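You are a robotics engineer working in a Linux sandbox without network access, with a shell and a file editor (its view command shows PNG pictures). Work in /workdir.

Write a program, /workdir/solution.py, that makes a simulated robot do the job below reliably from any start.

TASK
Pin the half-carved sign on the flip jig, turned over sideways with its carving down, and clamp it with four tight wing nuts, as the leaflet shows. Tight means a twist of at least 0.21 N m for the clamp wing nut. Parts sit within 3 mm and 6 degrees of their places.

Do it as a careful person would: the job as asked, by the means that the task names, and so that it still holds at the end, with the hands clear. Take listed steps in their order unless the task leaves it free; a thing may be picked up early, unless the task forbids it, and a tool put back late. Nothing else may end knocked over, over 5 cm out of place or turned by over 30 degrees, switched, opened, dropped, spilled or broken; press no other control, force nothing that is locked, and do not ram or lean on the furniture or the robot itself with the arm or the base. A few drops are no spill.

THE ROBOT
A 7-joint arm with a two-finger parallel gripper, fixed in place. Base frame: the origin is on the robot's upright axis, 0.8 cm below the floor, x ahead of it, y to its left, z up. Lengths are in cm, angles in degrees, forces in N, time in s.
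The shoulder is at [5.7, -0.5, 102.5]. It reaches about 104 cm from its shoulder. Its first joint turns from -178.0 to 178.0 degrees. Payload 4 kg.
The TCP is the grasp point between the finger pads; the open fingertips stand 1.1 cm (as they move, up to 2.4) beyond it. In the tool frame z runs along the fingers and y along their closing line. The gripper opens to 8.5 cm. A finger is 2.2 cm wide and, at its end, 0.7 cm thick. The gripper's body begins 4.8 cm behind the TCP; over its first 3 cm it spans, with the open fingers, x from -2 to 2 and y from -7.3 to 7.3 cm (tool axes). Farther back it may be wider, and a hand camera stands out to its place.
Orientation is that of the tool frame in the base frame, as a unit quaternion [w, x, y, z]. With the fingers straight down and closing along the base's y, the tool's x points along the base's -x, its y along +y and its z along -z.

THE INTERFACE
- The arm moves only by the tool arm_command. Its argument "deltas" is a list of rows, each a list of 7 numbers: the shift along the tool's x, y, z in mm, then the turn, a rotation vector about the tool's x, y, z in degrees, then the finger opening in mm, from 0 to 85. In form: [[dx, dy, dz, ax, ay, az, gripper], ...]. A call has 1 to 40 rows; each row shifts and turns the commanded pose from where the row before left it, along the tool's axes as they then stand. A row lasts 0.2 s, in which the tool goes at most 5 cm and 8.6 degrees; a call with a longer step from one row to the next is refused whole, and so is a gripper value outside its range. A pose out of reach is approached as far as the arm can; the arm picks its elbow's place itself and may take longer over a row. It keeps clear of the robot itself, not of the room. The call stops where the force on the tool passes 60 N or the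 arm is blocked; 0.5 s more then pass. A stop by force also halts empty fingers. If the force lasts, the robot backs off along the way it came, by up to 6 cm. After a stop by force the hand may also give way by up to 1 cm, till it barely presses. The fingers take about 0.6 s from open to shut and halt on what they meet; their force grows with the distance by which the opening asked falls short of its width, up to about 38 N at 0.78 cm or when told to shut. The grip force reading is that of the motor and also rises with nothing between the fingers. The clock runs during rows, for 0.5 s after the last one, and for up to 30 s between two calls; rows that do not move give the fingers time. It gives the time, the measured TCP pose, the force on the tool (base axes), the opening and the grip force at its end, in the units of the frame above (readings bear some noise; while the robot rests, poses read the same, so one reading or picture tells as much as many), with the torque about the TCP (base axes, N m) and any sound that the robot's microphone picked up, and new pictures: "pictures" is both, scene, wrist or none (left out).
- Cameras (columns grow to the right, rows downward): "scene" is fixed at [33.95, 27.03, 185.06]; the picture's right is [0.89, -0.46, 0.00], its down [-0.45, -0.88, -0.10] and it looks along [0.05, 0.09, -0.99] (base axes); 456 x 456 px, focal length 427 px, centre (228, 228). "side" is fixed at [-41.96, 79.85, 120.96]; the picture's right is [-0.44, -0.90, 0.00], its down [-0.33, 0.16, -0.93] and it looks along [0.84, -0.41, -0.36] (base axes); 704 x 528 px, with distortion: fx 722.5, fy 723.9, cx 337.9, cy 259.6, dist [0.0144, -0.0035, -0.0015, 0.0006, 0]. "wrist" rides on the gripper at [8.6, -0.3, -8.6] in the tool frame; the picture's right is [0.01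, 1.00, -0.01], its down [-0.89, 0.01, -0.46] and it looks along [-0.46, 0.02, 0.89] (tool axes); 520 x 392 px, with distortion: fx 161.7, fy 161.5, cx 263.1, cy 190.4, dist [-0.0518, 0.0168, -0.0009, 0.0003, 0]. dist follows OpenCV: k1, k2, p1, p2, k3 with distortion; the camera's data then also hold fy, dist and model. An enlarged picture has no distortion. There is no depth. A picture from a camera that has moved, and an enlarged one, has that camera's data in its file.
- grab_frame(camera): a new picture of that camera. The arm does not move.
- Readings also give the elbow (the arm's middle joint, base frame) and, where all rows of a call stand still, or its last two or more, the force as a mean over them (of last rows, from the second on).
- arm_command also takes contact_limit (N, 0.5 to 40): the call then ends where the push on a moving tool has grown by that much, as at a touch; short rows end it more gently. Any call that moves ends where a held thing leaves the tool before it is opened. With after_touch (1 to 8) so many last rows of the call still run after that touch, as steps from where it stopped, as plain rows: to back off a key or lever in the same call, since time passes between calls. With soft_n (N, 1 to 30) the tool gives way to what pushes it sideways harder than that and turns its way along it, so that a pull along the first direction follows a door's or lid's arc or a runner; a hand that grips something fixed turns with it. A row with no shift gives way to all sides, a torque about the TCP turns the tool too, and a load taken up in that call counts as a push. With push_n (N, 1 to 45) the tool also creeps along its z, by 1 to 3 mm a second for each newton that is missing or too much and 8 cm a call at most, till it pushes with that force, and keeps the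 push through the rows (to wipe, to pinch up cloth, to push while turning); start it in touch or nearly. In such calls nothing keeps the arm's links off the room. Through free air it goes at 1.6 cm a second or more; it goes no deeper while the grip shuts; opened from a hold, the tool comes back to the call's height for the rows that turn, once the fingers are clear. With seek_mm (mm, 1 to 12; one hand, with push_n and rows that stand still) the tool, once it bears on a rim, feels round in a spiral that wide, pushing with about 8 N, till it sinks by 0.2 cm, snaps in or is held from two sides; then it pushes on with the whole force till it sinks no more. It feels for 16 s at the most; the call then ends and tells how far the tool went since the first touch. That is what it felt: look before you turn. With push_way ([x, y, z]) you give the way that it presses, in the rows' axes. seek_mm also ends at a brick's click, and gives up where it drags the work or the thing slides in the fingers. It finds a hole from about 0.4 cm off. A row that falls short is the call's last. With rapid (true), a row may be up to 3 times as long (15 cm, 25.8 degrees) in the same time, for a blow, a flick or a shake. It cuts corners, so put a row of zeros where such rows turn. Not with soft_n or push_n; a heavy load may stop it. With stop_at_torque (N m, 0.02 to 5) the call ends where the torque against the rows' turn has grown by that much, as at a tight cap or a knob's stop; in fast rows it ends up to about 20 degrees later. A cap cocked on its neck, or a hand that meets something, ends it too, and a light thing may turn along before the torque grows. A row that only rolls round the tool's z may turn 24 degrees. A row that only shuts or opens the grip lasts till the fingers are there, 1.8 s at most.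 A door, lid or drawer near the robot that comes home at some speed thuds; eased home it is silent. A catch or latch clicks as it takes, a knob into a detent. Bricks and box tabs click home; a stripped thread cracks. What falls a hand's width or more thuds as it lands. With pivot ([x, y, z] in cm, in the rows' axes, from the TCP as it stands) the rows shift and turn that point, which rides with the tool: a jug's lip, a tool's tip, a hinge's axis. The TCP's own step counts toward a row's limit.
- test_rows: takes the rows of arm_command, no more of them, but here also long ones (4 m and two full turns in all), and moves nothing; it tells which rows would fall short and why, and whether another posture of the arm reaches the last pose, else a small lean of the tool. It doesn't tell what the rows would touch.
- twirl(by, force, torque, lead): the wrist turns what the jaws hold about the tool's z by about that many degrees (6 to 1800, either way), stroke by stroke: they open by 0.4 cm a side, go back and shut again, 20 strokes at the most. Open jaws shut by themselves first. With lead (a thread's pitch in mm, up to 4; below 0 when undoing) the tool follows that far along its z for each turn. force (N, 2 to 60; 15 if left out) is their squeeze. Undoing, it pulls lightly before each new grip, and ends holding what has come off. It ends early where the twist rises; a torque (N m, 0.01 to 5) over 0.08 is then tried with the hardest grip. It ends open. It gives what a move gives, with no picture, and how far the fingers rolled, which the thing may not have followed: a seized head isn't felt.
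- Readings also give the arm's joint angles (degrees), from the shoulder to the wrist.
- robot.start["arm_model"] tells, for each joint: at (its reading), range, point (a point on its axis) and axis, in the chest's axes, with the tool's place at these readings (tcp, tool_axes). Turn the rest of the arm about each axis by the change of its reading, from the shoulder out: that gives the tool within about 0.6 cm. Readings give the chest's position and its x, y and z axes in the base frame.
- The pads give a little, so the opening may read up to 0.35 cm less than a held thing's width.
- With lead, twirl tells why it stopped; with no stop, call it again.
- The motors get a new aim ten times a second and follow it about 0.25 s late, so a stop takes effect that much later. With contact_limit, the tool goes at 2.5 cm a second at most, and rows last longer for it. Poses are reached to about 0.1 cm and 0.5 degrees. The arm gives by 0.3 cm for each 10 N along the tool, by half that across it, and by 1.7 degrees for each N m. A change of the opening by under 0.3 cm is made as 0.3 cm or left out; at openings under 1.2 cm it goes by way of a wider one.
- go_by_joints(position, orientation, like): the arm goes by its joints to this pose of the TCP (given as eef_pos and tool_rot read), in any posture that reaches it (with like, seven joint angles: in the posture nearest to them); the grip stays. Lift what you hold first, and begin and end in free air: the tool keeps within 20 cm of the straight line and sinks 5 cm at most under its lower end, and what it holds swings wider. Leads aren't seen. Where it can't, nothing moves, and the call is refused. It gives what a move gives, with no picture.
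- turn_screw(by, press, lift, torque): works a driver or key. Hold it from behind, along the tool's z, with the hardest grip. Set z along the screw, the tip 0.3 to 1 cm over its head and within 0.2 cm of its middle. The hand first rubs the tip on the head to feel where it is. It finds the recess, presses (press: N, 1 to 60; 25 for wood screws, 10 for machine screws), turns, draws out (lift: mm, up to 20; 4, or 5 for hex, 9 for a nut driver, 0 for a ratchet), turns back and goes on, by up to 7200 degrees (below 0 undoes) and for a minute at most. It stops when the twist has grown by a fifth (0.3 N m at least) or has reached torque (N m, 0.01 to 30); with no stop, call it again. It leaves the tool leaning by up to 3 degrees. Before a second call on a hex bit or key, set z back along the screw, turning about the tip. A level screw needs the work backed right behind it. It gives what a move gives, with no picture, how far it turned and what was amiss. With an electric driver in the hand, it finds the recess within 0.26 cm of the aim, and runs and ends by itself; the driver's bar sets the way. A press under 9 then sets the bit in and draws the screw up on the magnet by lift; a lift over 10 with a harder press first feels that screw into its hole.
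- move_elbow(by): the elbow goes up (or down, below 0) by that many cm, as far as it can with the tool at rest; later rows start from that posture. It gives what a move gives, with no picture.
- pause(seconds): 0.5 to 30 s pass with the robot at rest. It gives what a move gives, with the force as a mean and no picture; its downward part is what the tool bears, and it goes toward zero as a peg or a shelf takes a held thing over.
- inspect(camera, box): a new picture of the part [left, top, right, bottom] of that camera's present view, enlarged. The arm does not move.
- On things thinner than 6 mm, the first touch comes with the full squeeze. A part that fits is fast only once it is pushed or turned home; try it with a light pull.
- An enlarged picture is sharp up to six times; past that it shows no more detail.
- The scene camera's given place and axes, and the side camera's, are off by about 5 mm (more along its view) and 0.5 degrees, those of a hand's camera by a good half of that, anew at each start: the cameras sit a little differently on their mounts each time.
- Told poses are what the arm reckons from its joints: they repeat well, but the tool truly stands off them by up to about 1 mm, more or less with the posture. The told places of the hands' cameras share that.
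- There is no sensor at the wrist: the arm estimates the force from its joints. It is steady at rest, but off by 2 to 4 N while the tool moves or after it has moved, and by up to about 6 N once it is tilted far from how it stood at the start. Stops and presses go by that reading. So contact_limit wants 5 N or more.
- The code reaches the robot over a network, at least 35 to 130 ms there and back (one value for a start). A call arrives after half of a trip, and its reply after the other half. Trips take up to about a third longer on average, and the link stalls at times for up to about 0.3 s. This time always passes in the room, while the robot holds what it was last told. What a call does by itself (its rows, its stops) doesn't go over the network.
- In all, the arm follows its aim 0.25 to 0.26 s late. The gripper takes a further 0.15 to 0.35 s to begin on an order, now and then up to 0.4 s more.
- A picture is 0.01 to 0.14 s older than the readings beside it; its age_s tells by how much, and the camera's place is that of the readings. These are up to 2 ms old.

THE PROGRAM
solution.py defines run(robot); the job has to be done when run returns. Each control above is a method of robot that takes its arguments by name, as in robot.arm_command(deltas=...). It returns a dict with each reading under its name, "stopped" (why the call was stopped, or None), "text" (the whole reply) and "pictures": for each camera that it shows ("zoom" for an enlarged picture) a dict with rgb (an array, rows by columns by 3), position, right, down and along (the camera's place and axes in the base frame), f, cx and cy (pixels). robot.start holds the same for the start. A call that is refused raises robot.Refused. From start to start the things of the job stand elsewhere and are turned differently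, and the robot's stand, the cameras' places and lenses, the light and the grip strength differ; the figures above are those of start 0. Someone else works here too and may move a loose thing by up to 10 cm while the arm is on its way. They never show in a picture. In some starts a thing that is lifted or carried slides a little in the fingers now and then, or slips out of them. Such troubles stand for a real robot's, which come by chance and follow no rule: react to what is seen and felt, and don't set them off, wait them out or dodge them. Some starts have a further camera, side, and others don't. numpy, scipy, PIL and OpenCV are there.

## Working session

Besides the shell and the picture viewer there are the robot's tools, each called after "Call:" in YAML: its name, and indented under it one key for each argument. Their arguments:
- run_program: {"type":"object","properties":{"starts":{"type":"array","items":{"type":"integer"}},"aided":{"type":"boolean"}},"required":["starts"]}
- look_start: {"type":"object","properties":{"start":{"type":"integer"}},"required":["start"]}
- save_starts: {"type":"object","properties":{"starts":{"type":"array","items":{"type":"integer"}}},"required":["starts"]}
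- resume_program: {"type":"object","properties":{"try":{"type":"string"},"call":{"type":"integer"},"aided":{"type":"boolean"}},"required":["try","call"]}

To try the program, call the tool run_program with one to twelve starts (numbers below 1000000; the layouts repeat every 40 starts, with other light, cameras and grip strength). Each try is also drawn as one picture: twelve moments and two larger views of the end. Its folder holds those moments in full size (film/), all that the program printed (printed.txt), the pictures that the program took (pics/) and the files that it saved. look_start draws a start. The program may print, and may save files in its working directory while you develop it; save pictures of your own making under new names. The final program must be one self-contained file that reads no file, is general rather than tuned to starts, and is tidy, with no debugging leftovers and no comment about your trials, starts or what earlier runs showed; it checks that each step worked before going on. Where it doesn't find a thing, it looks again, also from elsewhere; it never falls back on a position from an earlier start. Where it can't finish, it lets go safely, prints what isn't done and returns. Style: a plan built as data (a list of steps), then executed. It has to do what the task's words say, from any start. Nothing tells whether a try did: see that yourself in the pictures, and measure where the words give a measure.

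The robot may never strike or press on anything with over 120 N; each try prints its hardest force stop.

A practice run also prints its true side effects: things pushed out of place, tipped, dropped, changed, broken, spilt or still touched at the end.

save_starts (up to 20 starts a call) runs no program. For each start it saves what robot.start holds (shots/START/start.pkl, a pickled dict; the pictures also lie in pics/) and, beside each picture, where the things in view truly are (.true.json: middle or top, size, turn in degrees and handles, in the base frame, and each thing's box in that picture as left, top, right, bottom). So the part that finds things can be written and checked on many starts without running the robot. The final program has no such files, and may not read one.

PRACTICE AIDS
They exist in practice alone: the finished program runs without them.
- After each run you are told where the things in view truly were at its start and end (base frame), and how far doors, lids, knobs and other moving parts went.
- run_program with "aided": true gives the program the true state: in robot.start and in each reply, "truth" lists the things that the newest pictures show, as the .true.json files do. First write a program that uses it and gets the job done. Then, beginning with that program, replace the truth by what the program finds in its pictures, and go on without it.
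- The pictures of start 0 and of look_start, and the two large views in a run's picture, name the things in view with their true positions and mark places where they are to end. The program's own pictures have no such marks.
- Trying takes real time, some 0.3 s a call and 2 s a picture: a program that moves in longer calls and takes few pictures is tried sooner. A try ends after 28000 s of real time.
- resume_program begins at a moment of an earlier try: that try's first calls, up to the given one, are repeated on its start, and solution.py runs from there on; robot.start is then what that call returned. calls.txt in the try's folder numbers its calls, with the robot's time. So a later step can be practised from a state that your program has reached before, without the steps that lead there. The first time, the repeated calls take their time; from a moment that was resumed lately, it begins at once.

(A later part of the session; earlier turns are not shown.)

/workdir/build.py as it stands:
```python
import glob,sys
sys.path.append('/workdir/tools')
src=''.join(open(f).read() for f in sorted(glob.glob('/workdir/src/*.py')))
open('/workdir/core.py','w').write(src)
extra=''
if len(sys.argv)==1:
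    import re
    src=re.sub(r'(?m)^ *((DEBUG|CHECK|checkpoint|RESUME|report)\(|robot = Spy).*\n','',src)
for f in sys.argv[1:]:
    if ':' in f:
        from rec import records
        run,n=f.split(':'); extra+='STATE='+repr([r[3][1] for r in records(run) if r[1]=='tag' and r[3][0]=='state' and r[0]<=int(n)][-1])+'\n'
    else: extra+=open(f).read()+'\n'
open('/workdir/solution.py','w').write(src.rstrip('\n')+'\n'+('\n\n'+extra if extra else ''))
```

```bash
cd /workdir && grep -n "^# ------" solution.py; sed -n 1,30p solution.py; a=$(grep -n "^# ------" solution.py | sed -n 6p | cut -d: -f1); b=$(grep -n "^# ------" solution.py | sed -n 7p | cut -d: -f1); sed -n "${a},${b}p" solution.py
```

```text
23:# ---------------------------------------------------------------- geometry
235:# ---------------------------------------------------------------- models, at scale 1
341:# ---------------------------------------------------------------- pictures and model fitting
613:# ---------------------------------------------------------------- the arm
872:# ---------------------------------------------------------------- finding things
1240:# ---------------------------------------------------------------- handling small parts
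1603:# ---------------------------------------------------------------- the jig and its pins
1701:# ---------------------------------------------------------------- the sign
2007:# ---------------------------------------------------------------- clamps
2075:# ---------------------------------------------------------------- wing nuts
2229:# ---------------------------------------------------------------- the plan
"""Pin a half-carved sign on its flip jig, carving down, and clamp it with four wing nuts.

Every thing of the job has a small solid model. Things are found, and each step is checked, by
fitting the edges of these models to the pictures; the same models keep the hand clear of the
things. Lengths are in cm, angles in degrees, and a pose is a 4 x 4 matrix in the base frame.
"""
from collections import namedtuple
from copy import copy
from functools import lru_cache
from itertools import islice, product

import cv2
import numpy as np
from scipy.linalg import block_diag
from scipy.spatial import ConvexHull
from scipy.spatial.transform import Rotation


class Trouble(Exception):
    """A step did not come out as it should."""


# ---------------------------------------------------------------- geometry

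X, Y, Z = np.eye(3)
norm = np.linalg.norm
inv = np.linalg.inv


def unit(v):
# ---------------------------------------------------------------- handling small parts

Hold = namedtuple("Hold", "closing point depth spare width penalty")
Hold.__doc__ = """A way to hold a part: the closing line, the point between the pads, how far the fingertips
pass that point, how much of that depth can be spared, the width, and how much worse than the best it is."""

GRIP_WIDTHS = {PIN: (0.3, 4.2), CLAMP: (1.6, 7.0), NUT: (0.8, 3.2), SIGN: (0.6, 1.5)}


def cheapest(options, price):
    """The best of the options, which are (known cost, item) pairs, as such a pair.
    price(item) gives an item's further cost and its final form, or None if it won't do."""
    best = np.inf, None
    for cost, item in sorted(options, key=lambda option: option[0]):
        if cost >= best[0]:
            break
        priced = price(item)
        if priced and cost + priced[0] < best[0]:
            best = cost + priced[0], priced[1]
    return best


def hand_at(pose, opening):
    return Thing(hand_shape(round(opening, 1)), pose)


def effort(bench, pose, opening, need, wish, but=None):
    """How awkward and cramped a pose is for the arm; None if it has less clearance than it needs."""
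    posture = bench.arm.posture(pose)
    if posture is None:
        return None
    room = bench.clearance(hand_at(pose, opening), but, wish)
    return posture[1] + 3 * (wish - room) / wish if room >= need else None


def go(bench, goal):
    """Go to a pose over the things on the bench, and round the leaflet."""
    arm, height = bench.arm, bench.safe_height

    def free(a, b):
        steps = int(max(norm(b[:3, 3] - a[:3, 3]) / 2, norm(turn_vector(a, b)) / 15)) + 2
        return all(bench.clearance(hand_at(between(a, b, k / steps), arm.opening)) > 1 for k in range(1, steps))

    if not bench.held and arm.miss(goal) < 12 and arm.can_slide_to(goal) and free(arm.pose, goal):
        return arm.move(goal)
    arm.rise(height)
    above = arm.raised(goal, height)
    if not free(arm.pose, above):
        for pose in (arm.pose, above):
            line = (pose[:3, 3] - arm.shoulder) * (1, 1, 0)
            arm.swing_to(shift(-max(norm(line) - 55, 0) * unit(line) + 3 * Z) @ pose)
    arm.travel(goal, height)


def view_from(bench, point, sides, margin, out=0.0, but=None):
    """A close picture of a point by the hand camera, from about one of these sides."""
    arm = bench.arm

    def price(option):
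        side, up = option
        pose = arm.leaned(hand_down(point + up * Z + out * toward(side), side), point, 0.5)
        cost = effort(bench, pose, arm.asked_opening, 1.0, 1.5)
        return cost is not None and (cost + norm(turn_vector(arm.pose, pose)) / 180, pose)

    _, pose = cheapest([(abs(off) / 15 + up / 4, (side + off, up))
                        for side, off, up in product(sides, (0, 25, -25, 50, -50, 90, -90), (7.5, 11, 15))], price)
    if pose is None:
        raise Trouble("there is no room for a close look")
    go(bench, pose)
    return arm.look(arm.wrist, point, margin, bench.things(but))


def toe_known(clamp, views):
    """The clamp with its long toe where the views show it; None if they don't tell."""
    points, tangents = CLAMP.points, CLAMP.tangents
    steps = (points[:, 2] < CLAMP_STEP - 0.02) & (np.abs(tangents[:, 1]) < 0.5)
    ways = [fit(clamp.at(clamp.pose @ turn(Z, yaw)), views, slack(0.1, 0.1, 1, 1), 0.08) for yaw in (0, 180)]
    first, second = (rate(way, views, steps) for way in ways)
    return ways[int(second > first)] if abs(first - second) > 0.1 else None


def examine(bench, part):
    """Measure a loose part in close pictures from two sides."""
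    bench.arm.grip(max(bench.arm.asked_opening, 7.0 if part.shape is CLAMP else 4.0))
    lengthwise = heading(part.pose[:3, 1])
    views = [view_from(bench, part.middle, (side, side + 180), part.radius + 1, out, part)
             for side, out in ((lengthwise + 90, 4), (lengthwise, 0))]
    room = slack(0.5, 0.5, 4, 6)

    def shows(found):
        return found.score > SURE[part.shape] and min(rate(found, [view]) for view in views) > SURE[part.shape] - 0.12

    found = fit_around(part, views, room, 0.6)
    if not (shows(found) if part.shape is PIN else plain(found)) or not bench.is_outside(found):
        sight = unit(bench.arm.scene.lens["position"] - part.middle)
        others = [part.at(shift(way * sight) @ part.pose) for way in (-1.8, -1.2, -0.6, 0.6, 1.2, 1.8)]
        others += [bench.recognise(order, part.middle, [part.shape], 2) for order in (views, views[::-1])]
        found = max([found] + [fit_around(other, views, room, 0.6) for other in others if other],
                    key=lambda fitted: (bench.is_outside(fitted), fitted.score))
    if not (shows(found) and has_ends(found, views)):
        raise Trouble("a part is not where it was seen")
    if part.shape is PIN and found.tilt > 45:
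        found = min((found, found.at(found.pose @ turn(X, 180, PIN.middle * found.scale))),
                    key=lambda pin: plan_grasp(bench, pin)[0])
    if part.shape is CLAMP:
        found = toe_known(found, views) or toe_known(found, [
            view_from(bench, found.middle, [heading(found.middle - views[0].eye)], part.radius, 6, part), *views])
        if not found:
            raise Trouble("the pictures don't show which toe of a clamp is the long one")
    bench.loose[bench.loose.index(part)] = found
    return found


def holds(part):
    """The ways in which a loose part can be held."""
    x, y, z = part.pose[:3, :3].T
    size, hinge = part.scale, unit(np.cross(z, Z))
    level_lines = [toward(angle) for angle in range(0, 180, 15)]
    if part.shape is PIN and part.tilt < 30:
        return [Hold(line, part.to_base(2.9 * Z), 1.15 * size, 0.8, 0.6 * size, 0) for line in level_lines]
    if part.shape is PIN:
        return [Hold(hinge, part.to_base(2.6 * Z), 0.3, 1.0, 0.6 * size, 0),
                Hold(z, part.middle, 0.3, 0.3, PIN_LENGTH * size, 10)]
    if part.shape is CLAMP:
        return [Hold(x, part.to_base(1.2 * Z), 0.85, 0.8, 2 * CLAMP_HALF_WIDTH * size, 0),
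                Hold(y, part.to_base(1.6 * Z), 1.0, 0.8, 2 * CLAMP_HALF_LENGTH * size, 4),
                Hold(z, part.to_base(1.0 * Z), 0.8, 1.0, CLAMP_HEIGHT * size, 8)]
    if part.tilt < 12:
        return [Hold(x, part.to_base(0.95 * Z), 0.7, 0.3, 2 * NUT_WING * size, 0)] + [
            Hold(line, part.to_base(0.95 * Z), 0.45, 0.2, (1.3 + 1.6 * abs(line @ x)) * size, 12 + 4 * abs(line @ x))
            for line in (y, *level_lines) if abs(line @ x) < 0.9]
    return [Hold(line, part.to_base(height * Z), 0.8, 0.7, 2 * NUT_WING * size, height + 12 * abs(line @ z))
            for line in (hinge, *level_lines) for height in (0.2, 0.85)]


def wedges_nut(nut, pose):
    """Whether the pads would meet the flange of a tipped nut with their rims, and so squeeze it out sideways."""
    tip = fingertip(2 * NUT_WING)
    x, _, z = apply(inv(pose), nut.origin)
    pads = nut.to_own(apply(pose, box(both(PAD_HALF_WIDTH), [0], (tip - 2.5, tip - 0.3))))
    return nut.tilt > 12 and min(PAD_HALF_WIDTH - abs(x), tip - z) < 0.2 and pads[:, 2].min() < 0.3


def plan_grasp(bench, part):
    """The cost of the best grasp of a loose part, and its tool pose and opening."""
    def pose_for(hold, side, lean):
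        across = side * hold.closing
        along = apply(turn(across, lean), unit(across * across[2] - Z))
        return frame(np.column_stack([np.cross(across, along), across, along]),
                     hold.point + (hold.depth - fingertip(hold.width)) * along)

    def price(option):
        hold, pose, gap = option
        opening = min(hold.width + gap, 8.5)
        if bench.arm.posture(pose) is None:
            return None
        lift = 0.0
        while lift <= hold.spare:
            lifted = shift(lift * Z) @ pose
            room = min(bench.clearance(hand_at(lifted, width), part, 0.3) for width in (hold.width, opening))
            if room > 0.12:
                cost = effort(bench, lifted, opening, 0.12, 0.3, part)
                free = all(bench.clearance(hand_at(lifted @ shift(-back * Z), opening), part) > 0.1
                           for back in (0.7, 1.5, 3))
                risk = lift / hold.spare + 10 * (part.shape is NUT and wedges_nut(part, lifted))
                return cost is not None and free and (cost + risk, (lifted, opening))
            lift += max(0.17 - room, 0.08)
        return None

    options = []
    asides = 0, *both({PIN: 0.9, CLAMP: 1.2, NUT: 0.7}[part.shape])
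    for hold, side, lean in product(holds(part), (1, -1), range(-60, 61, 5)):
        if abs(hold.closing[2]) < 0.75:
            pose = pose_for(hold, side, lean)
            askew = angle_between(pose[:3, 2], -part.pose[:3, 2])
            options += [(hold.penalty + askew / 10 + min(askew, 5) / 3 + 1.3 - gap + 4 * abs(aside),
                         (hold, pose @ shift(aside * X), gap)) for gap, aside in product((1.3, 0.7), asides)]
    return cheapest(options, price)


def check_grip(bench, shape):
    least, most = GRIP_WIDTHS[shape]
    if not least < bench.arm.opening / bench.scale < most:
        bench.held = None
        raise Trouble("the hand doesn't hold the part")


def grasp(bench, part):
    """Close the fingers on a loose part."""
    arm = bench.arm
    _, plan = plan_grasp(bench, part)
    if plan is None:
        raise Trouble("there is no room to grasp a part")
    pose, opening = plan
    arm.grip(opening)
    go(bench, pose @ shift(-3.5 * Z))
    views = [arm.look(arm.wrist, part.corners, 0.5, bench.things(part))]
    if is_missing(fit(part, views, slack(0.1, 0.05), 0.15), views, 0.3):
        raise Trouble("a part is no longer where it was measured")
    for back in (0.8, 0):
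        if arm.feel(pose @ shift(-back * Z)) and arm.miss(pose) > 0.3:
            raise Trouble("the fingers met something on their way to a part")
    if part.shape is PIN and part.tilt > 45:
        arm.press(5)
    arm.grip(0)
    if arm.opening < 0.2:
        bench.refuted.append(part)
    check_grip(bench, part.shape)
    held = part.at(inv(arm.pose) @ part.pose)
    bench.held = held.at(shift(-held.middle[1] * Y) @ held.pose)
    bench.loose.remove(part)


def pick(bench, part):
    arm = bench.arm
    try:
        part = examine(bench, part)
    except Trouble:
        bench.refuted.append(part)
        raise
    grasp(bench, part)
    arm.step(arm.raised(arm.pose, arm.pose[2, 3] + 2.5), stride=0.6)
    check_grip(bench, part.shape)


def lay_down(bench):
    """Set the held part down on a free place of the clamp board."""
    arm, held, board = bench.arm, bench.held, bench.board
    others = [part.middle for part in bench.loose] + [bench.jig.origin]
    options = []
    for x, y in product(range(-6, 7, 3), range(-9, 10, 3)):
        spot = board.to_base((x, y, 0))
        cost = (max(0, 8 - min(norm(spot - other) for other in others)) + max(0, norm(spot - arm.shoulder) - 70)
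                + max(abs(x), abs(y) - 3) / 4 + sum(max(0, 5 - norm(spot - used)) for used in bench.used_spots[-3:]))
        options.append((cost, spot))
    spots = sorted(options, key=lambda option: option[0])[:8]

    def price(option):
        spot, attitude = option
        part = held.at(attitude @ held.pose)
        pose = shift([*(spot - part.middle)[:2], spot[2] - part.corners[:, 2].min()]) @ attitude
        drop = max(0, spot[2] + 0.1 - hand_at(pose, arm.opening).corners[:, 2].min())
        pose = shift(drop * Z) @ pose
        cost = effort(bench, shift(0.4 * Z) @ pose, arm.opening + 1.2, 0.4, 0.5) if drop < 0.6 else None
        if cost is None or bench.clearance(held.at(shift(0.8 * Z) @ pose @ held.pose)) < 0.7:
            return None
        return cost + 3 * drop, pose

    def unhandy(attitude):
        """A pin is best left level and across the arm, any other part upright."""
        part, outward = held.at(attitude @ held.pose), toward(heading(board.origin - arm.shoulder))
        lie = abs(part.tilt - 90) / 5 + 3 * abs(part.pose[:3, 2] @ outward) if held.shape is PIN else part.tilt / 5
        return lie + angle_between(attitude[:3, 2], -Z) / 30

    attitudes = [hand_down(np.zeros(3), side) @ turn(Y, lean)
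                 for side, lean in product(range(0, 360, 20), range(-65, 66, 5))]
    _, pose = cheapest([(cost + unhandy(attitude), (spot, attitude))
                        for (cost, spot), attitude in product(spots, attitudes)], price)
    if pose is None:
        raise Trouble("there is no room to lay a part down")
    go(bench, shift(2 * Z) @ pose)
    check_grip(bench, held.shape)
    arm.feel(shift(-0.05 * Z) @ pose, stride=0.25)
    bench.loose.append(held.at(arm.pose @ held.pose))
    bench.used_spots.append(bench.loose[-1].middle)
    let_go(bench)


def let_go(bench, gap=1.2):
    arm = bench.arm
    arm.grip(arm.opening + gap)
    bench.held = None
    arm.step(arm.drawn_in(arm.pose @ shift(-3.5 * Z)), stride=1.0)


def is_held_well(held):
    """Whether a part is held from above: a clamp by its long sides, a nut by the tips of its wings."""
    return (180 - held.tilt < {PIN: 60, CLAMP: 30, NUT: 3.5}[held.shape]
            and (held.shape is PIN or abs(held.pose[1, 0]) > 0.98))


def fetch(bench, shape, seats, wound=0):
    """Take up a part so that it can be brought to one of these poses, regrasping it if need be.
    Give the tool pose that brings it there, with the arm's last joint wound to about this angle."""
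    arm = bench.arm

    def price(seat):
        pose = seat @ inv(bench.held.pose)
        leaned = arm.leaned(pose, seat[:3, 3])
        lean = angle_between(pose[:3, 2], leaned[:3, 2])
        cost = effort(bench, leaned, arm.opening + 1.2, 0.1, 0.2) if lean < 6.5 else None
        return cost is not None and (cost + lean + abs(arm.posture(leaned)[0][6] - wound) / 30, leaned)

    for _ in range(5):
        parts = [part for part in bench.loose if part.shape is shape] or bench.search("a part", bench.find_loose, shape)
        costs = [plan_grasp(bench, part)[0] - 20 * (bench.jig.distance(part.middle[None])[0] < 3) for part in parts]
        if min(costs) == np.inf:
            parts = [other for other in bench.loose if any(norm(other.middle - part.middle) < 7 for part in parts)]
            costs = [plan_grasp(bench, part)[0] for part in parts]
        pick(bench, parts[np.argmin(costs)])
        if bench.held.shape is shape and is_held_well(bench.held):
            _, pose = cheapest([(0, seat) for seat in seats], price)
            if pose is not None:
                return pose
        lay_down(bench)
    raise Trouble("a part could not be got into a good grip")


def look_at_held(bench):
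    """Measure how the held part lies in the fingers. Of a pin, only its place along the closing line can be told."""
    arm, held = bench.arm, bench.held
    check_grip(bench, held.shape)
    part = held.at(arm.pose @ held.pose)
    view, room = arm.look(arm.wrist, part.corners, 0.6), slack(0.03, 0.03, 0.5, 1)
    if held.shape is PIN:
        found = fit(part, [view], slack((0.03, 0), 0, (0, 0.5), axes=turn(Z, heading(arm.pose[:3, 1]))), 0.15)
        if not plain(found):
            return
    else:
        found = fit(part, [view], room, 0.15)
        sunk = best_of(fit(part.at(shift(-0.15 * k * Z) @ part.pose), [view], room, 0.15) for k in range(1, 7))
        found = sunk if sunk.score > found.score + 0.08 else found
    if found.score < SURE[held.shape]:
        free = slack((0.4, 0.05), 0.4, (2, 10), 3, axes=arm.pose)
        slid = [arm.pose @ shift((x, 0, z)) @ turn(Y, angle, held.middle) @ held.pose
                for x, z, angle in product((0, -0.4, 0.4), (0, -0.3, 0.4), (0, -15, 15))]
        found = best_of([found] + [fit(held.at(pose), [view], free, 0.25) for pose in slid])
        if found.score < SURE[held.shape] - 0.15:
            raise Trouble("the part doesn't lie in the fingers as it should")
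    bench.held = found.at(inv(arm.pose) @ found.pose)


def look_at_jig(bench, point, doubtful=()):
    """The jig as the hand camera shows it round a point. The doubtful things on it don't serve as marks."""
    arm, room = bench.arm, slack(0.3, 0.06, 0.03, 1)
    held = [bench.held.at(arm.pose @ bench.held.pose)] if bench.held else []
    view = arm.look(arm.wrist, point + 2 * arm.pose[:3, 0], 7, [*bench.loose, *held, *doubtful])
    whole = fit_around(bench.assembly(doubtful), [view], room, 0.6)
    if whole.score < SURE[JIG]:
        turned = [whole.at(turn(Z, angle, point) @ bench.jig.pose) for angle in (0, -7, 7, -14)]
        whole = best_of([whole] + [fit_around(guess, [view], slack(1, 0.06, 0.03, 5), 2.4) for guess in turned])
    if whole.score < SURE[JIG] - 0.15:
        raise Trouble("the jig is not where it was")
    bench.move_jig(whole)
    view.screens += bench.fitted.values()
    jig = fit(bench.jig.at(whole.pose), [view], room / 3, 0.12)
    bench.move_jig(jig)
    return jig


def line_up(bench, mouth, yaw=None):
    """Bring the held part by sight to just over a point of the jig. Give the tool pose with the part there."""
    arm = bench.arm
    look_at_held(bench)
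    jig = look_at_jig(bench, bench.jig.to_base(mouth))
    part = arm.pose @ bench.held.pose
    attitude = swing(part[:3, 2], Z) @ part if yaw is None else jig.pose @ turn(Z, yaw)
    pose = arm.leaned(frame(attitude[:3, :3], jig.to_base(mouth)) @ inv(bench.held.pose), jig.to_base(mouth))
    arm.step(shift(0.9 * Z) @ pose, 0.5, 3.0)
    arm.settle(shift(0.25 * Z) @ pose, [bench.held.origin])
    return pose


# ---------------------------------------------------------------- the jig and its pins
```

```bash
cd /workdir && a=$(grep -n "^# ------" solution.py | sed -n 7p | cut -d: -f1); b=$(grep -n "^# ------" solution.py | sed -n 9p | cut -d: -f1); sed -n "${a},${b}p" solution.py
```

```text
# ---------------------------------------------------------------- the jig and its pins

def make_room(bench):
    """Slide the jig a little by its nearest stud, if another is out of reach or the sign can't be brought to it."""
    arm, jig = bench.arm, bench.jig
    near, *_, far = sorted(jig.to_base([(*stud, STUD_HEIGHT) for stud in STUDS]),
                           key=lambda top: norm(top - arm.shoulder))
    bench.search("a clamp", bench.find_loose, CLAMP)

    def price(way):
        imagined, over_stud = copy(bench), hand_down(far + way + 3 * Z, 0)
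        imagined.jig = jig.at(shift(way) @ jig.pose)
        if way.any() and bench.clearance(jig.at(shift(way + Z) @ jig.pose), jig) < 0.5:
            return None
        cramped = all(stance_at_jig(imagined, sign_seat(imagined.jig) @ grasp)[1] is None
                      for _, grasp in sign_grasps(bench.scale))
        return 10 * norm(arm.drawn_in(over_stud) - over_stud) + 100 * cramped, way

    _, way = cheapest([(0, 0 * Z)] + [(5 + length, length * toward(angle))
                                      for length in (1.4, 2.1, 2.8, 3.5) for angle in range(0, 360, 20)], price)
    if not way.any():
        return
    pose = min((hand_down(near + 0.8 * Z, heading(way) + side) for side in (90, -90)),
               key=lambda pose: effort(bench, pose, 2.4, 0.2, 1) or np.inf)
    arm.grip(2.4)
    go(bench, shift(2.5 * Z) @ pose)
    if not arm.reach(pose):
        raise Trouble("the fingers met something on their way to a stud")
    arm.grip(0)
    arm.step(shift(way) @ pose, stride=0.3)
    let_go(bench)
    survey_again(bench)
    bench.first_view = None


def press_home(bench, top, most):
    """Press with the shut fingertips on what stands up to most cm over a point.
    Tell how far it still stands over that point."""
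    arm = bench.arm
    arm.grip(0)

    def price(side):
        pose = arm.leaned(hand_down(top + fingertip(0) * Z, side), top, 0.5)
        cost = effort(bench, shift(0.5 * Z) @ pose, 0, 0.2, 0.3)
        return cost is not None and (cost + norm(turn_vector(arm.pose, pose)) / 90, pose)

    _, pose = cheapest([(0, side) for side in range(0, 360, 15)], price)
    if pose is None:
        raise Trouble("there is no room to press a part home")
    go(bench, shift((most + 0.4) * Z) @ pose)
    arm.feel(shift(-0.8 * Z) @ pose, stride=0.25)
    proud = arm.press_down_to(pose)
    arm.step(arm.raised(arm.aim, arm.aim[2, 3] + 3))
    return proud


def gauge_pin(bench, pose):
    """Touch the jig with the held pin beside its hole, to learn how far the pin has slid in the fingers."""
    arm = bench.arm
    beside = shift(unit(bench.jig.origin - apply(pose, bench.held.origin))) @ pose
    arm.move(shift(2 * Z) @ beside, via=[shift(2 * Z) @ pose])
    arm.feel(shift(-0.5 * Z) @ beside, stride=0.2)
    arm.press(4)
    slid = arm.pose[2, 3] - pose[2, 3]
    bench.held.pose = inv(arm.pose) @ shift(-slid * Z) @ arm.pose @ bench.held.pose
    arm.move(shift((slid + 2) * Z) @ pose, via=[shift(2 * Z) @ arm.aim])


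def insert_pin(bench, hole):
    arm, mouth = bench.arm, (*hole, 0)
    seats = [bench.jig.place(mouth) @ turn(Z, yaw) for yaw in range(0, 360, 15)]
    go(bench, shift(2 * Z) @ fetch(bench, PIN, seats))
    for seek in (0, 2, 3):
        pose = line_up(bench, mouth)
        arm.press(8 if seek else 4, seek=seek)
        goal = frame(pose[:3, :3], [*(arm.pose if seek else pose)[:2, 3], pose[2, 3] - PIN_DEPTH])
        if arm.press_down_to(goal, most=15) < PIN_DEPTH - 0.25:
            break
        gauge_pin(bench, pose)
    else:
        raise Trouble("a pin doesn't find its hole")
    let_go(bench)
    arm.rise(pose[2, 3] + 3.5)
    bench.fitted[PIN, hole] = Thing(PIN, bench.jig.place((*hole, -PIN_DEPTH)), bench.scale)


def fit_pin(bench, hole):
    """Put a pin into a hole of the jig and press it home."""
    if (PIN, hole) not in bench.fitted:
        insert_pin(bench, hole)
    proud = press_home(bench, bench.fitted[PIN, hole].to_base(PIN_LENGTH * Z), PIN_DEPTH)
    if proud < -0.4:
        del bench.fitted[PIN, hole]
        raise Trouble("there is no pin in the hole")
    if proud > 0.2:
        raise Trouble("a pin isn't home in its hole")


# ---------------------------------------------------------------- the sign

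def sign_seat(jig):
    return jig.place(SIGN_HALF[2] * Z) @ turn(Y, 180)


def sign_grasps(scale):
    """Tool poses, in the sign's frame, that hold it by its faces, each with a cost. Most hold a corner, where it
    will overhang the jig's riser; those that hold the middle of a side serve to turn it round on its battens."""
    grasps = []
    for x, y, up, slant in product((1, -1), (1, -1), (1, -1), range(5, 90, 10)):
        outward = toward(90 - slant)
        tip = np.array([RISER_HALF_WIDTH * scale + 0.35 + PAD_HALF_WIDTH * outward[1], 5.2 * scale, 0])
        if not 20 < slant < 80:
            tip = outward * min((SIGN_HALF[:2] * scale - 2) / outward[:2])
        inward = -outward * (x, y, 0)
        grasps.append((abs(slant - 47) / 15, frame(np.column_stack([np.cross(up * Z, inward), up * Z, inward]),
                                                   tip * (x, y, 0) - fingertip(1.2) * inward)))
    return grasps


def levered(bench, pose, pitch, tipped=0.0):
    """The tool pose and the opening with which a hand that points down by pitch pinches the sign, while the sign
    is tipped up over its far batten. Pose is the flat grasp of the lying sign; tipped by pitch, it is flat again."""
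    thickness, ahead, askew = 2 * SIGN_HALF[2] * bench.scale, pose[:3, 2], np.radians(pitch - tipped)
    hinge, under = np.cross(Z, ahead), pose[:3, 3] - thickness / 2 * Z
    width = (thickness + fingertip(thickness) * np.sin(askew)) / np.cos(askew)
    far = max((corner - under) @ ahead for corner in bench.stand.corners if corner[2] > bench.stand.middle[2])
    pinch = turn(hinge, pitch - tipped, under) @ shift((width - thickness) / 2 * Z) @ pose
    return turn(hinge, tipped, under + far * ahead) @ pinch, width


def backed(pose):
    return pose @ shift(-3.5 * Z)


def stoop_path(bench, pose):
    """Poses that lead from high up, with the fingers down, to above a more level pose.
    On that way a held sign clears the bench, and its weight doesn't twist it in the fingers."""
    arm = bench.arm
    top = frame((swing(pose[:3, 2], -Z) @ pose)[:3, :3],
                arm.shoulder + 54 * toward(heading(pose[:3, 3] - arm.shoulder)))
    path = [between(top, pose, share) for share in np.linspace(0, 1, 7)]
    return [arm.drawn_in(shift((bench.safe_height - 18.5 * way[2, 2] - way[2, 3]) * Z) @ way) for way in path]


def path_cost(arm, path):
    """How awkward a path is at its worst; None if the arm can't follow it."""
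    postures = []
    for posture in map(arm.posture, path):
        if posture is None or postures and np.abs(posture[0] - postures[-1][0]).max() > 70:
            return None
        postures.append(posture)
    return max(cost for _, cost in postures)


def straighten_up(bench):
    arm = bench.arm
    if arm.pose[2, 2] > -0.85:
        top, *path = stoop_path(bench, arm.aim)
        arm.step(top, 2.5, 6, path[::-1])


def stoop_to(bench, pose):
    top, *path = stoop_path(bench, pose)
    straighten_up(bench)
    bench.arm.travel(top, top[2, 3] - 8)
    bench.arm.move(pose, 2.5, 6, path)


def lever_path(bench, pose, pitch, tipped):
    """Poses that lead from the pinch on the lying sign to the flat grasp of the tipped one."""
    return [levered(bench, pose, pitch + share * (tipped - pitch), share * tipped)[0] for share in np.linspace(0, 1, 4)]


def stance_at_stand(bench, pose):
    """The cost of taking the sign or laying it down in this flat grasp, with the least pitch of the hand
    and the least tip of the sign that it takes. A steeply tipped sign would shove its stand away."""
    def is_clear(way, need=0.25):
        return bench.clearance(hand_at(way, width + 1), bench.sign, 0.3) > need

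    for pitch in (6, 12, 18, 26, 34):
        pinch, width = levered(bench, pose, pitch)
        if effort(bench, pinch, width + 1, 0.25, 0.3, bench.sign) is None:
            continue
        coming = path_cost(bench.arm, [pinch, backed(pinch), *stoop_path(bench, backed(pinch))[::-1]])
        sagging = turn(np.cross(pose[:3, 2], Z), 5, pinch[:3, 3]) @ pinch
        if coming is None or not (is_clear(backed(pinch)) and is_clear(sagging, 0) and is_clear(backed(sagging), 0)):
            continue
        for tipped in (*range(14, pitch, 4), pitch):
            path = lever_path(bench, pose, pitch, tipped)
            going = path_cost(bench.arm, path + stoop_path(bench, path[-1])[::-1])
            if going is not None and (tipped == pitch or all(map(is_clear, path[1:]))):
                return max(coming, going) + (pitch / 18) ** 3 + (tipped / 17) ** 3, pitch, tipped
    return np.inf, None, None


def stance_at_jig(bench, pose):
    """The cost and the least height over its seat at which the sign can be let go from this grasp."""
    cost = path_cost(bench.arm, [pose, backed(pose), *stoop_path(bench, pose)[::-1]])
    for lift in np.linspace(0.1, (PIN_LENGTH - PIN_DEPTH) * bench.scale - 0.45, 7) if cost is not None else ():
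        if all(bench.clearance(hand_at(shift(lift * Z) @ way, 2.2), bench.sign, 0.3) > 0.17
               for way in (pose, backed(pose))):
            return cost + lift ** 2 + 10 * max(0, lift - 1.6), lift
    return np.inf, None


def plan_sign(bench):
    """How to take the sign from its battens: the grasp and, if it isn't to go to the jig in that grasp,
    the pose in which to lay it back on the battens, on the cheapest way to a better one."""
    sign, (own, grasps) = bench.sign, zip(*sign_grasps(bench.scale))
    middle = [*bench.stand.origin[:2], sign.origin[2]]
    places = [sign.pose] + [frame((turn(Z, angle) @ sign.pose)[:3, :3], middle) for angle in range(15, 360, 15)]
    at_jig = np.array([stance_at_jig(bench, sign_seat(bench.jig) @ grasp)[0] for grasp in grasps])
    at_stand = np.array([[stance_at_stand(bench, place @ grasp)[0] for grasp in grasps] for place in places])
    thereabouts = np.mean([np.minimum(np.roll(at_stand, off, axis=0), at_stand + 6) for off in (-1, 0, 0, 1)], axis=0)
    regrasp = [4 + 6 * sum(norm(turn_vector(place, used)) < 8 for used in bench.used_turns) for place in places]
    onward = own + at_jig
    for _ in places:
        by_way_of = (at_stand + (regrasp + np.min(thereabouts + onward, axis=1))[:, None])[1:]
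        onward = own + np.minimum(at_jig, by_way_of.min(axis=0))
    k = np.argmin(at_stand[0] + onward)
    if at_stand[0, k] + onward[k] == np.inf:
        raise Trouble("there is no room to bring the sign to the jig")
    return grasps[k], None if at_jig[k] <= by_way_of[:, k].min() else places[1 + by_way_of[:, k].argmin()]


def sign_views(bench, points, margin=1.5):
    return [bench.arm.look(camera, points, margin) for camera in (bench.arm.scene, bench.arm.wrist)]


def measure_sign(bench, views):
    sign = bench.sign
    guesses = [sign.at(turn(Z, yaw, sign.origin) @ sign.pose) for yaw in (0, -6, 6)]
    sign = best_of(fit_around(guess, views, slack(0.5, 0.3, 0.1, 3), 2) for guess in guesses)
    if is_missing(sign, views, SURE[SIGN] - 0.1, SIGN.drawn):
        raise Trouble("the sign is not where it was seen")
    bench.sign = sign


def find_stand(bench, views):
    """The stand under the sign, of which only the rim shows, and that in shadow."""
    foot, height = [*bench.sign.origin[:2], bench.level], bench.sign.corners[:, 2].min() - bench.level
    shapes = [stand_shape(height, *sizes) for sizes in product((1, 0.95, 1.05), repeat=2)]
    turned = [Thing(shapes[0], standing(foot, yaw)) for yaw in range(0, 180, 3)]
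    offsets = box(np.linspace(-4, 4, 25), np.linspace(-4, 4, 25), [0])
    totals = sum(Chart(view.without_shadows(), foot + Z, 16, 0.15, 1.4).matches(turned, offsets) for view in views)
    totals = totals - norm(offsets, axis=1) ** 2 / 2
    yaw, offset = np.unravel_index(totals.argmax(), totals.shape)
    return best_of(fit(Thing(shape, shift(offsets[offset]) @ turned[yaw].pose), views, slack(1, 0, 0, 5), 0.4)
                   for shape in shapes)


def measure_stand(bench):
    """Look under the sign from three sides, and at it from above."""
    arm, sign = bench.arm, bench.sign
    arm.grip(8.5)
    views = [view_from(bench, sign.origin - 3 * Z, [heading(arm.shoulder - sign.origin) + side], 13, 14)
             for side in (70, 0, -70)] + [arm.look(arm.scene, sign.corners, 6)]
    for view in views:
        view.screens[1:] = [bench.jig]
    measure_sign(bench, views)
    for view in views:
        view.screens.append(bench.sign)
    bench.stand = find_stand(bench, views)


def approach_sign(bench):
    """Bring the hand before the sign; give the grasp, the path that lifts it, and where to lay it back, if at all."""
    measure_stand(bench)
    sign = bench.sign
    grasp, turned = plan_sign(bench)
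    _, pitch, tipped = stance_at_stand(bench, sign.pose @ grasp)
    pinch, width = levered(bench, sign.pose @ grasp, pitch)
    bench.arm.grip(width + 1)
    stoop_to(bench, shift(5 * Z) @ backed(pinch))
    measure_sign(bench, sign_views(bench, sign.corners, 3))
    if norm(bench.sign.corners - sign.corners, axis=1).max() > 0.9:
        raise Trouble("the sign has been moved")
    return grasp, lever_path(bench, bench.sign.pose @ grasp, pitch, tipped), turned


def take_sign(bench):
    """Lift the sign off its battens; give the pose in which it has to be laid back there, if any."""
    arm = bench.arm
    grasp, (pinch, *path), turned = approach_sign(bench)
    for goal in (backed(pinch), pinch):
        if not arm.reach(goal):
            arm.step(backed(arm.aim))
            raise Trouble("the hand met something on its way to the sign")
    arm.grip(0)
    bench.held, bench.sign = bench.sign.at(inv(grasp)), None
    arm.move(shift(3 * Z) @ path[-1], 0.5, 2, path)
    check_grip(bench, SIGN)
    return turned


def look_at_sign(bench):
    """Measure how the sign lies in the fingers, and where the jig stands, with both cameras."""
    arm, jig = bench.arm, bench.jig.at(bench.jig.pose)
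    check_grip(bench, SIGN)
    sign = bench.held.at(arm.pose @ bench.held.pose)
    over_jig = norm((sign.origin - jig.origin)[:2]) < 8
    views = sign_views(bench, np.vstack([sign.corners, jig.corners]) if over_jig else sign.corners)
    views[1].camera = own = Camera("wrist", arm.wrist.lens, slack(0.15, 0.15, 0.3, 0.3))
    own.fix = arm.wrist.fix
    room, pads = slack(0.5, 0.2, 1, 3), apply(arm.pose, 1.4 * Z)
    found = fit(sign, views, room, 0.35)
    if not plain(found):
        found = best_of([found] + [fit_around(sign.at(turn(Z, angle, pads) @ sign.pose), views, room, 0.8)
                                   for angle in range(-24, 25, 4)])
    if over_jig:
        jig_views = [copy(view) for view in views]
        for view in jig_views:
            view.screens = [*view.screens, found]
        jig = fit_around(jig, jig_views[:1], slack(0.3, 0, 0, 1), 0.6)
        adjust([(found, view) for view in views] + [(jig, view) for view in jig_views],
               {found: room, jig: slack(0.3, 0, 0, 1), own: own.doubt}, 0.2)
        if is_missing(jig, jig_views, SURE[JIG] - 0.1):
            raise Trouble("the jig is not where it was")
        bench.move_jig(jig)
    else:
        adjust([(found, view) for view in views], {found: room, own: own.doubt}, 0.2)
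    if is_missing(found, views, SURE[SIGN] - 0.1):
        raise Trouble("the sign doesn't lie in the fingers as it should")
    bench.held = found.at(inv(arm.pose) @ found.pose)


def release_sign(bench, opening):
    arm = bench.arm
    arm.grip(opening)
    bench.held = None
    arm.step(backed(arm.aim), stride=0.6)
    straighten_up(bench)


def rest_sign(bench, place):
    """Lay the sign back on its battens, in about this pose."""
    arm = bench.arm

    def price(angle):
        lying = place @ turn(Z, angle)
        pose = lying @ inv(bench.held.pose)
        pose = swing(pose[:3, 1], Z * np.sign(pose[2, 1]), pose[:3, 3]) @ pose
        pose[2, 3] = lying[2, 3]
        cost, pitch, tipped = stance_at_stand(bench, pose)
        return cost, (lying, pose, pitch, tipped)

    _, best = cheapest([(abs(angle) / 2, angle) for angle in range(-180, 180, 5)], price)
    if best is None:
        raise Trouble("there is no room to lay the sign down")
    lying, pose, pitch, tipped = best
    *path, pinch = lever_path(bench, pose, pitch, tipped)[::-1]
    stoop_to(bench, shift(2 * Z) @ path[0])
    check_grip(bench, SIGN)
    arm.step(pinch, 0.4, 2, path)
    bench.sign = bench.held.at(lying)
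    bench.used_turns.append(lying)
    release_sign(bench, levered(bench, pose, pitch)[1] + 1)


def thread_sign(bench):
    """Lower the held sign onto the pins and let go of it."""
    arm, pin_tops = bench.arm, (PIN_LENGTH - PIN_DEPTH) * bench.scale
    stoop_to(bench, shift((pin_tops + 1.5) * Z) @ sign_seat(bench.jig) @ inv(bench.held.pose))
    for seek in (0, 2, 3):
        for height in (0.8, 0.3, 0.25):
            look_at_sign(bench)
            pose = sign_seat(bench.jig) @ inv(bench.held.pose)
            arm.settle(shift((pin_tops + height) * Z) @ pose, bench.held.to_base([(*hole, 0) for hole in HOLES]))
        lift = stance_at_jig(bench, pose)[1] or pin_tops - 0.7
        if seek:
            arm.press(6, seek=seek)
        if arm.reach(shift((pose[2, 3] + lift - arm.aim[2, 3]) * Z) @ arm.aim, 0.12):
            bench.fitted[SIGN] = bench.held.at(sign_seat(bench.jig))
            return release_sign(bench, 2.2)
        arm.step(shift((pose[2, 3] + pin_tops + 1.5 - arm.aim[2, 3]) * Z) @ arm.aim, 0.4)
    raise Trouble("the sign doesn't go onto the pins")


def fit_sign(bench):
    """Turn the sign over, put it on the pins and press it down."""
    for _ in range(9):
        if SIGN in bench.fitted:
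            return check_sign(bench)
        turned = take_sign(bench)
        look_at_sign(bench)
        if turned is None:
            thread_sign(bench)
        else:
            rest_sign(bench, turned)
    raise Trouble("the sign could not be got into a good grip")


def check_sign(bench):
    """See that the sign is on the pins with its arrow the right way, and feel that it lies on the jig."""
    sign = bench.fitted[SIGN]
    view = view_from(bench, sign.origin + 8 * Z, [heading(bench.arm.pose[:3, 0])], 9, but=sign)
    seen = fit_around(sign, [view], slack(0.5, 1, 1, 2), 1.5)
    if rate(seen, [view], SIGN.drawn) < 0.5 or norm((seen.origin - sign.origin)[:2]) > 1.2:
        raise Trouble("the sign doesn't lie on the pins as it should")
    proud = press_home(bench, bench.jig.to_base(2 * SIGN_HALF[2] * Z), PIN_LENGTH - PIN_DEPTH)
    if abs(proud) > 0.3:
        raise Trouble("the sign doesn't lie flat on the jig")


# ---------------------------------------------------------------- clamps
```

```bash
cd /workdir && a=$(grep -n "^# ------" solution.py | sed -n 9p | cut -d: -f1); sed -n "${a},\$p" solution.py
```

```text
# ---------------------------------------------------------------- clamps

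def clamp_yaw(stud):
    """The turn against the jig that points a clamp's long toe at the sign."""
    return 180 if stud[1] > 0 else 0


def clamp_seat(jig, stud):
    return jig.place((*stud, 0)) @ turn(Z, clamp_yaw(stud))


def clamp_is_true(bench, stud, across, angle):
    """Measure a clamp against the jig; tell whether it is within so many cm and degrees of its seat."""
    clamp, side = bench.fitted[CLAMP, stud], heading(bench.arm.pose[:3, 0])
    for sides in ([side], [side - 90, side + 90]):
        view = view_from(bench, clamp.middle, sides, clamp.radius + 1, but=clamp)
        jig = look_at_jig(bench, clamp.origin, [clamp])
        seen = fit_around(clamp, [view], slack(0.4, 0.02, 0.5, 5), 1.2)
        if seen.score > SURE[CLAMP] - 0.1:
            bench.fitted[CLAMP, stud] = seen
            off = inv(clamp_seat(jig, stud)) @ seen.pose
            return norm(off[:2, 3]) < across and abs(heading(off[:3, 0])) < angle
    if (NUT, stud) not in bench.fitted:
        del bench.fitted[CLAMP, stud]
    raise Trouble("a clamp doesn't lie flat over its stud")


def set_clamp(bench, stud):
    """Bring the held clamp, which is over its stud, to its seat, with a hair of play to the sign, and let go of it."""
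    seat = clamp_seat(bench.jig, stud) @ shift(-0.05 * Y)
    pose = bench.arm.leaned(seat @ inv(bench.held.pose), seat[:3, 3])
    lift = 0.1 + seat[2, 3] - bench.held.at(pose @ bench.held.pose).corners[:, 2].min()
    bench.arm.settle(shift(lift * Z) @ pose, [bench.held.origin])
    bench.fitted[CLAMP, stud] = bench.held.at(seat)
    let_go(bench)


def thread_clamp(bench, stud):
    """Fetch a clamp and lower it over a stud, a little back from the sign."""
    arm, mouth = bench.arm, np.array([*stud, STUD_HEIGHT]) + 0.45 * np.sign(stud[1]) * Y
    go(bench, arm.drawn_in(shift((STUD_HEIGHT + 2) * Z) @ fetch(bench, CLAMP, [clamp_seat(bench.jig, stud)])))
    for seek in (0, 2, 3):
        pose = line_up(bench, mouth, clamp_yaw(stud))
        if seek:
            arm.press(8, seek=seek)
        floor = pose[2, 3] - STUD_HEIGHT * bench.scale
        arm.reach(shift((floor + 0.3 - arm.aim[2, 3]) * Z) @ arm.aim, 0.2)
        if arm.pose[2, 3] < floor + 0.7:
            return
        arm.move(shift(2 * Z) @ pose, 0.6)
    raise Trouble("a clamp doesn't go over its stud")


def fit_clamp(bench, stud):
    """Put a clamp over a stud, with its long toe on the sign."""
    if (CLAMP, stud) not in bench.fitted:
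        thread_clamp(bench, stud)
        set_clamp(bench, stud)
    for _ in range(3):
        if clamp_is_true(bench, stud, 0.17, 3):
            return
        clamp = bench.fitted.pop((CLAMP, stud))
        bench.loose.append(clamp)
        grasp(bench, clamp)
        set_clamp(bench, stud)
    raise Trouble("a clamp doesn't stay in its place")


# ---------------------------------------------------------------- wing nuts

TIGHT = 0.42  # N m over the twist of the running nut; twice what is asked, as the reading is rough
CLEAR_OF_WINGS = 4.2  # the opening at which the fingers can turn round a nut
WING_PLAY = 20  # degrees by which the wings lag behind the fingers that turn them


def roll(angle, rows, sink=0.0):
    """Rows that roll the tool clockwise, as seen from behind, while it sinks along its axis."""
    return [[0, 0, sink / rows, 0, 0, angle / rows]] * rows


def is_on_thread(arm):
    """Pull lightly at the nut that the hand bears on; tell whether it holds."""
    start = arm.pose[2, 3]
    for _ in range(8):
        arm.command([[0, 0, -0.15, 0, 0, 0]] + roll(0, 2))
        if arm.force[2] < -5 or arm.pose[2, 3] > start + 0.2:
            break
    holding = arm.force[2] < -5 or arm.pose[2, 3] < start + 0.2
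    arm.command([[0, 0, 0.2 * holding, 0, 0, 0]])
    return holding


def start_nut(bench, stud):
    """Set a nut on a stud and give it its first turn."""
    arm, mouth = bench.arm, (*stud, STUD_HEIGHT)
    seats = [bench.jig.place(mouth) @ turn(Z, yaw) for yaw in range(0, 360, 15)]
    go(bench, shift(2 * Z) @ fetch(bench, NUT, seats, wound=110))
    for _ in range(3):
        pose = line_up(bench, mouth)
        arm.press(5)
        arm.command(arm.steering(pose, 5) + roll(240, 20),
                    push_n=5, pivot=bench.held.origin.tolist(), stop_at_torque=0.5)
        nut = arm.pose @ bench.held.pose
        if is_on_thread(arm):
            break
        arm.step(shift(2 * Z) @ arm.aim, 0.3)
        go(bench, shift(2 * Z) @ pose)
    else:
        raise Trouble("a nut doesn't take its thread")
    check_grip(bench, NUT)
    bench.fitted[NUT, stud] = bench.held.at(standing([*bench.jig.to_base(mouth)[:2], nut[2, 3]], heading(nut[:3, 0])))
    arm.grip(CLEAR_OF_WINGS)
    bench.held = None


def fork(arm, nut, over, wound=75):
    """The tool pose that has a nut's wings between the pads and the fingertips so many cm over its foot,
    with the arm's last joint wound to about this angle."""
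    tips = nut.to_base(over * Z)
    poses = [arm.leaned(hand_down(tips + fingertip(1.4) * Z, heading(nut.pose[:3, 0]) - WING_PLAY + half),
                        tips + 0.3 * Z) for half in (0, 180)]
    return min(poses, key=lambda pose: abs(arm.posture(pose)[0][6] - wound) if arm.posture(pose) else np.inf)


def over_clamp(bench, nut):
    return nut.origin[2] - bench.jig.to_base(CLAMP_HEIGHT * Z)[2]


def follow_nut(bench, nut):
    """Note how far the hand has turned a nut on."""
    turned = (heading(nut.pose[:3, 0]) - heading(bench.arm.pose[:3, 0]) - WING_PLAY - 5) % 180 + 5
    nut.pose = shift(-min(PITCH * nut.scale * turned / 360, over_clamp(bench, nut)) * Z) @ nut.pose @ turn(Z, -turned)


def tighten(bench, nut, running_twist):
    """Grip a nut hard and turn it on in small steps; tell whether it got tight.
    The longer it resists, the harder the hand bears on it, so that the jig doesn't turn along."""
    arm = bench.arm
    pose = arm.leaned(hand_down(fork(arm, nut, 0.55)[:3, 3], heading(arm.pose[:3, 0]) + 14), nut.to_base(0.85 * Z))
    arm.step(pose)
    arm.settle(pose, [fingertip(1.4) * Z])
    arm.grip(0)
    if arm.opening < GRIP_WIDTHS[NUT][0] * nut.scale:
        raise Trouble("the fingers don't find a nut on its stud")
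    twists, push, tight = [0.0], 10, False
    while not tight and len(twists) < (12 if np.mean(twists[-3:]) > 0.15 else 6) and arm.miss(pose) < 0.7:
        arm.command(arm.steering(pose, push) + roll(3, 1) + roll(0, 2), push_n=push)
        twists.append(arm.torque[2] - running_twist)
        tight = np.mean(twists[-2:]) > TIGHT or len(twists) > 7 and np.mean(twists[-6:]) > 0.7 * TIGHT
        push = min(push + 4 * int(twists[-1] > 0.2), 26)
    nut.pose = standing(nut.origin, heading(arm.pose[:3, 0]) + WING_PLAY)
    if push > 14:
        arm.command(arm.steering(pose, 10) + roll(0, 2), push_n=10)
    arm.command(roll(-6, 1) + arm.steering(pose, 2), push_n=2)
    return tight


def wind_nut(bench, stud):
    """Run a nut down in half turns, with its wings loosely between the fingers, and tighten it."""
    arm, nut, running = bench.arm, bench.fitted[NUT, stud], [0.1]
    if arm.miss(fork(arm, nut, 0.6)) > 2:
        arm.grip(CLEAR_OF_WINGS)
        go(bench, fork(arm, nut, 0.6))
    for _ in range(30):
        pose = fork(arm, nut, 0.6)
        back = (heading(pose[:3, 0]) - heading(arm.pose[:3, 0]) + 45) % 360 - 45
        arm.command([[0] * 6 + [CLEAR_OF_WINGS]] + roll(-back, int(abs(back) / 13) + 1))
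        arm.step(pose)
        stopped = arm.command([[0] * 6 + [1.5 * nut.scale]] + roll(180, 15, PITCH * nut.scale / 2), stop_at_torque=0.3)
        follow_nut(bench, nut)
        if not stopped and arm.miss(pose) < 0.5 and arm.torque[2] < np.median(running) + 0.3 and len(running) < 17:
            running.append(arm.torque[2])
        elif tighten(bench, nut, np.median(running)):
            return let_go(bench)
    raise Trouble("a nut doesn't get tight")


def look_at_nut(bench, stud):
    """Measure the nut on a stud from two sides."""
    nut, seat = bench.fitted[NUT, stud], bench.jig.to_base((*stud, CLAMP_HEIGHT))
    side = heading(bench.arm.pose[:3, 0])
    views = [view_from(bench, nut.middle, sides, nut.radius + 1, 3, nut) for sides in ([side], [side - 90, side + 90])]
    guesses = [nut.at(standing(seat + up * Z, yaw)) for up in (0, 0.25, 0.5, 0.75) for yaw in range(0, 180, 20)]
    rough = best_of(fit(guess, views, slack(0.1, 0.3, 0, 10), 0.25) for guess in guesses)
    seen = bench.fitted[NUT, stud] = fit_around(rough, views, slack(0.3, 0.3, 0, 10), 0.4)
    if seen.score < SURE[NUT] - 0.1:
        del bench.fitted[NUT, stud]
        raise Trouble("there is no nut on a stud")


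def free_clamp(bench, stud):
    """Undo a nut by a part of a turn and set the clamp under it right."""
    arm, nut = bench.arm, bench.fitted[NUT, stud]
    arm.grip(CLEAR_OF_WINGS)
    go(bench, fork(arm, nut, 0.55, wound=-60))
    arm.grip(0)
    arm.command(arm.steering(arm.pose, 8) + roll(-20, 6) + roll(-100, 10), push_n=8)
    arm.press(2, arm.pose)
    let_go(bench)
    del bench.fitted[NUT, stud]
    try:
        fit_clamp(bench, stud)
    finally:
        bench.fitted[NUT, stud] = nut


def fit_nut(bench, stud):
    """Screw a wing nut down tight on a clamp."""
    if (NUT, stud) in bench.fitted:
        look_at_nut(bench, stud)
    else:
        start_nut(bench, stud)
    wind_nut(bench, stud)
    if abs(over_clamp(bench, bench.fitted[NUT, stud])) > 0.25:
        look_at_nut(bench, stud)
    if over_clamp(bench, bench.fitted[NUT, stud]) > 0.3:
        raise Trouble("a nut has jammed short of its clamp")
    if not clamp_is_true(bench, stud, 0.23, 4.5):
        free_clamp(bench, stud)
        raise Trouble("a clamp had shifted under its nut")


# ---------------------------------------------------------------- the plan

Step = namedtuple("Step", "name action arguments")

PLAN = ([Step("find the things", survey, ()), Step("make room to work", make_room, ())]
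        + [Step(f"put in pin {k}", fit_pin, (hole,)) for k, hole in enumerate(HOLES, 1)]
        + [Step("turn the sign over onto the pins", fit_sign, ())]
        + [Step(f"put on clamp {k}", fit_clamp, (stud,)) for k, stud in enumerate(STUDS, 1)]
        + [Step(f"screw down nut {k}", fit_nut, (stud,)) for k, stud in enumerate(STUDS, 1)])

ATTEMPTS = 9


def free_hand(bench):
    """Lift the hand clear of the work and put down what it holds."""
    arm = bench.arm
    if bench.held and arm.opening < 0.25:
        bench.held = None
    if not bench.held:
        arm.grip(min(arm.opening + 1, 8.5))
    arm.step(arm.raised(arm.pose, arm.pose[2, 3] + 3), 0.5)
    if bench.held and bench.held.shape is SIGN:
        rest_sign(bench, shift((bench.stand.corners[:, 2].max() - bench.level + SIGN_HALF[2] * bench.scale) * Z)
                  @ bench.stand.pose)
    elif bench.held:
        lay_down(bench)
    straighten_up(bench)
    arm.rise(bench.safe_height + 4)


def carry_out(bench, step):
    """Try a step; after trouble, free the hand, look over the bench and try again. Tell whether it was done."""
    for attempt in range(ATTEMPTS):
        try:
            if attempt:
                free_hand(bench)
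            if attempt and step.action is not survey:
                survey_again(bench)
            step.action(bench, *step.arguments)
            return True
        except Exception as trouble:
            print(f"{step.name}: {trouble}")
    return False


def withdraw(bench):
    """End with the hand empty and clear. What can't be put in a good place is lowered till it rests, and let go."""
    arm = bench.arm
    try:
        free_hand(bench)
    except Exception as trouble:
        print(f"clear the hand: {trouble}")
        if bench.held:
            arm.feel(shift((bench.level - arm.pose[2, 3]) * Z) @ arm.pose)
            let_go(bench)
        arm.rise(bench.safe_height)


def run(robot):
    bench = Bench(Arm(robot))
    left = list(PLAN)
    while left and carry_out(bench, left[0]):
        del left[0]
    withdraw(bench)
    print("Not done: " + ", ".join(step.name for step in left) if left else "The sign is pinned and clamped.")
```

```bash
cd /workdir && python3 build.py && cp solution.py exp/final_049.py && rm -rf src_049 && cp -r src src_049 && python3 -c "import solution; print(len(solution.PLAN))" && md5sum solution.py
```

```text
13
593fc330ad83a406b134c32bf8fd38b9  solution.py
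```

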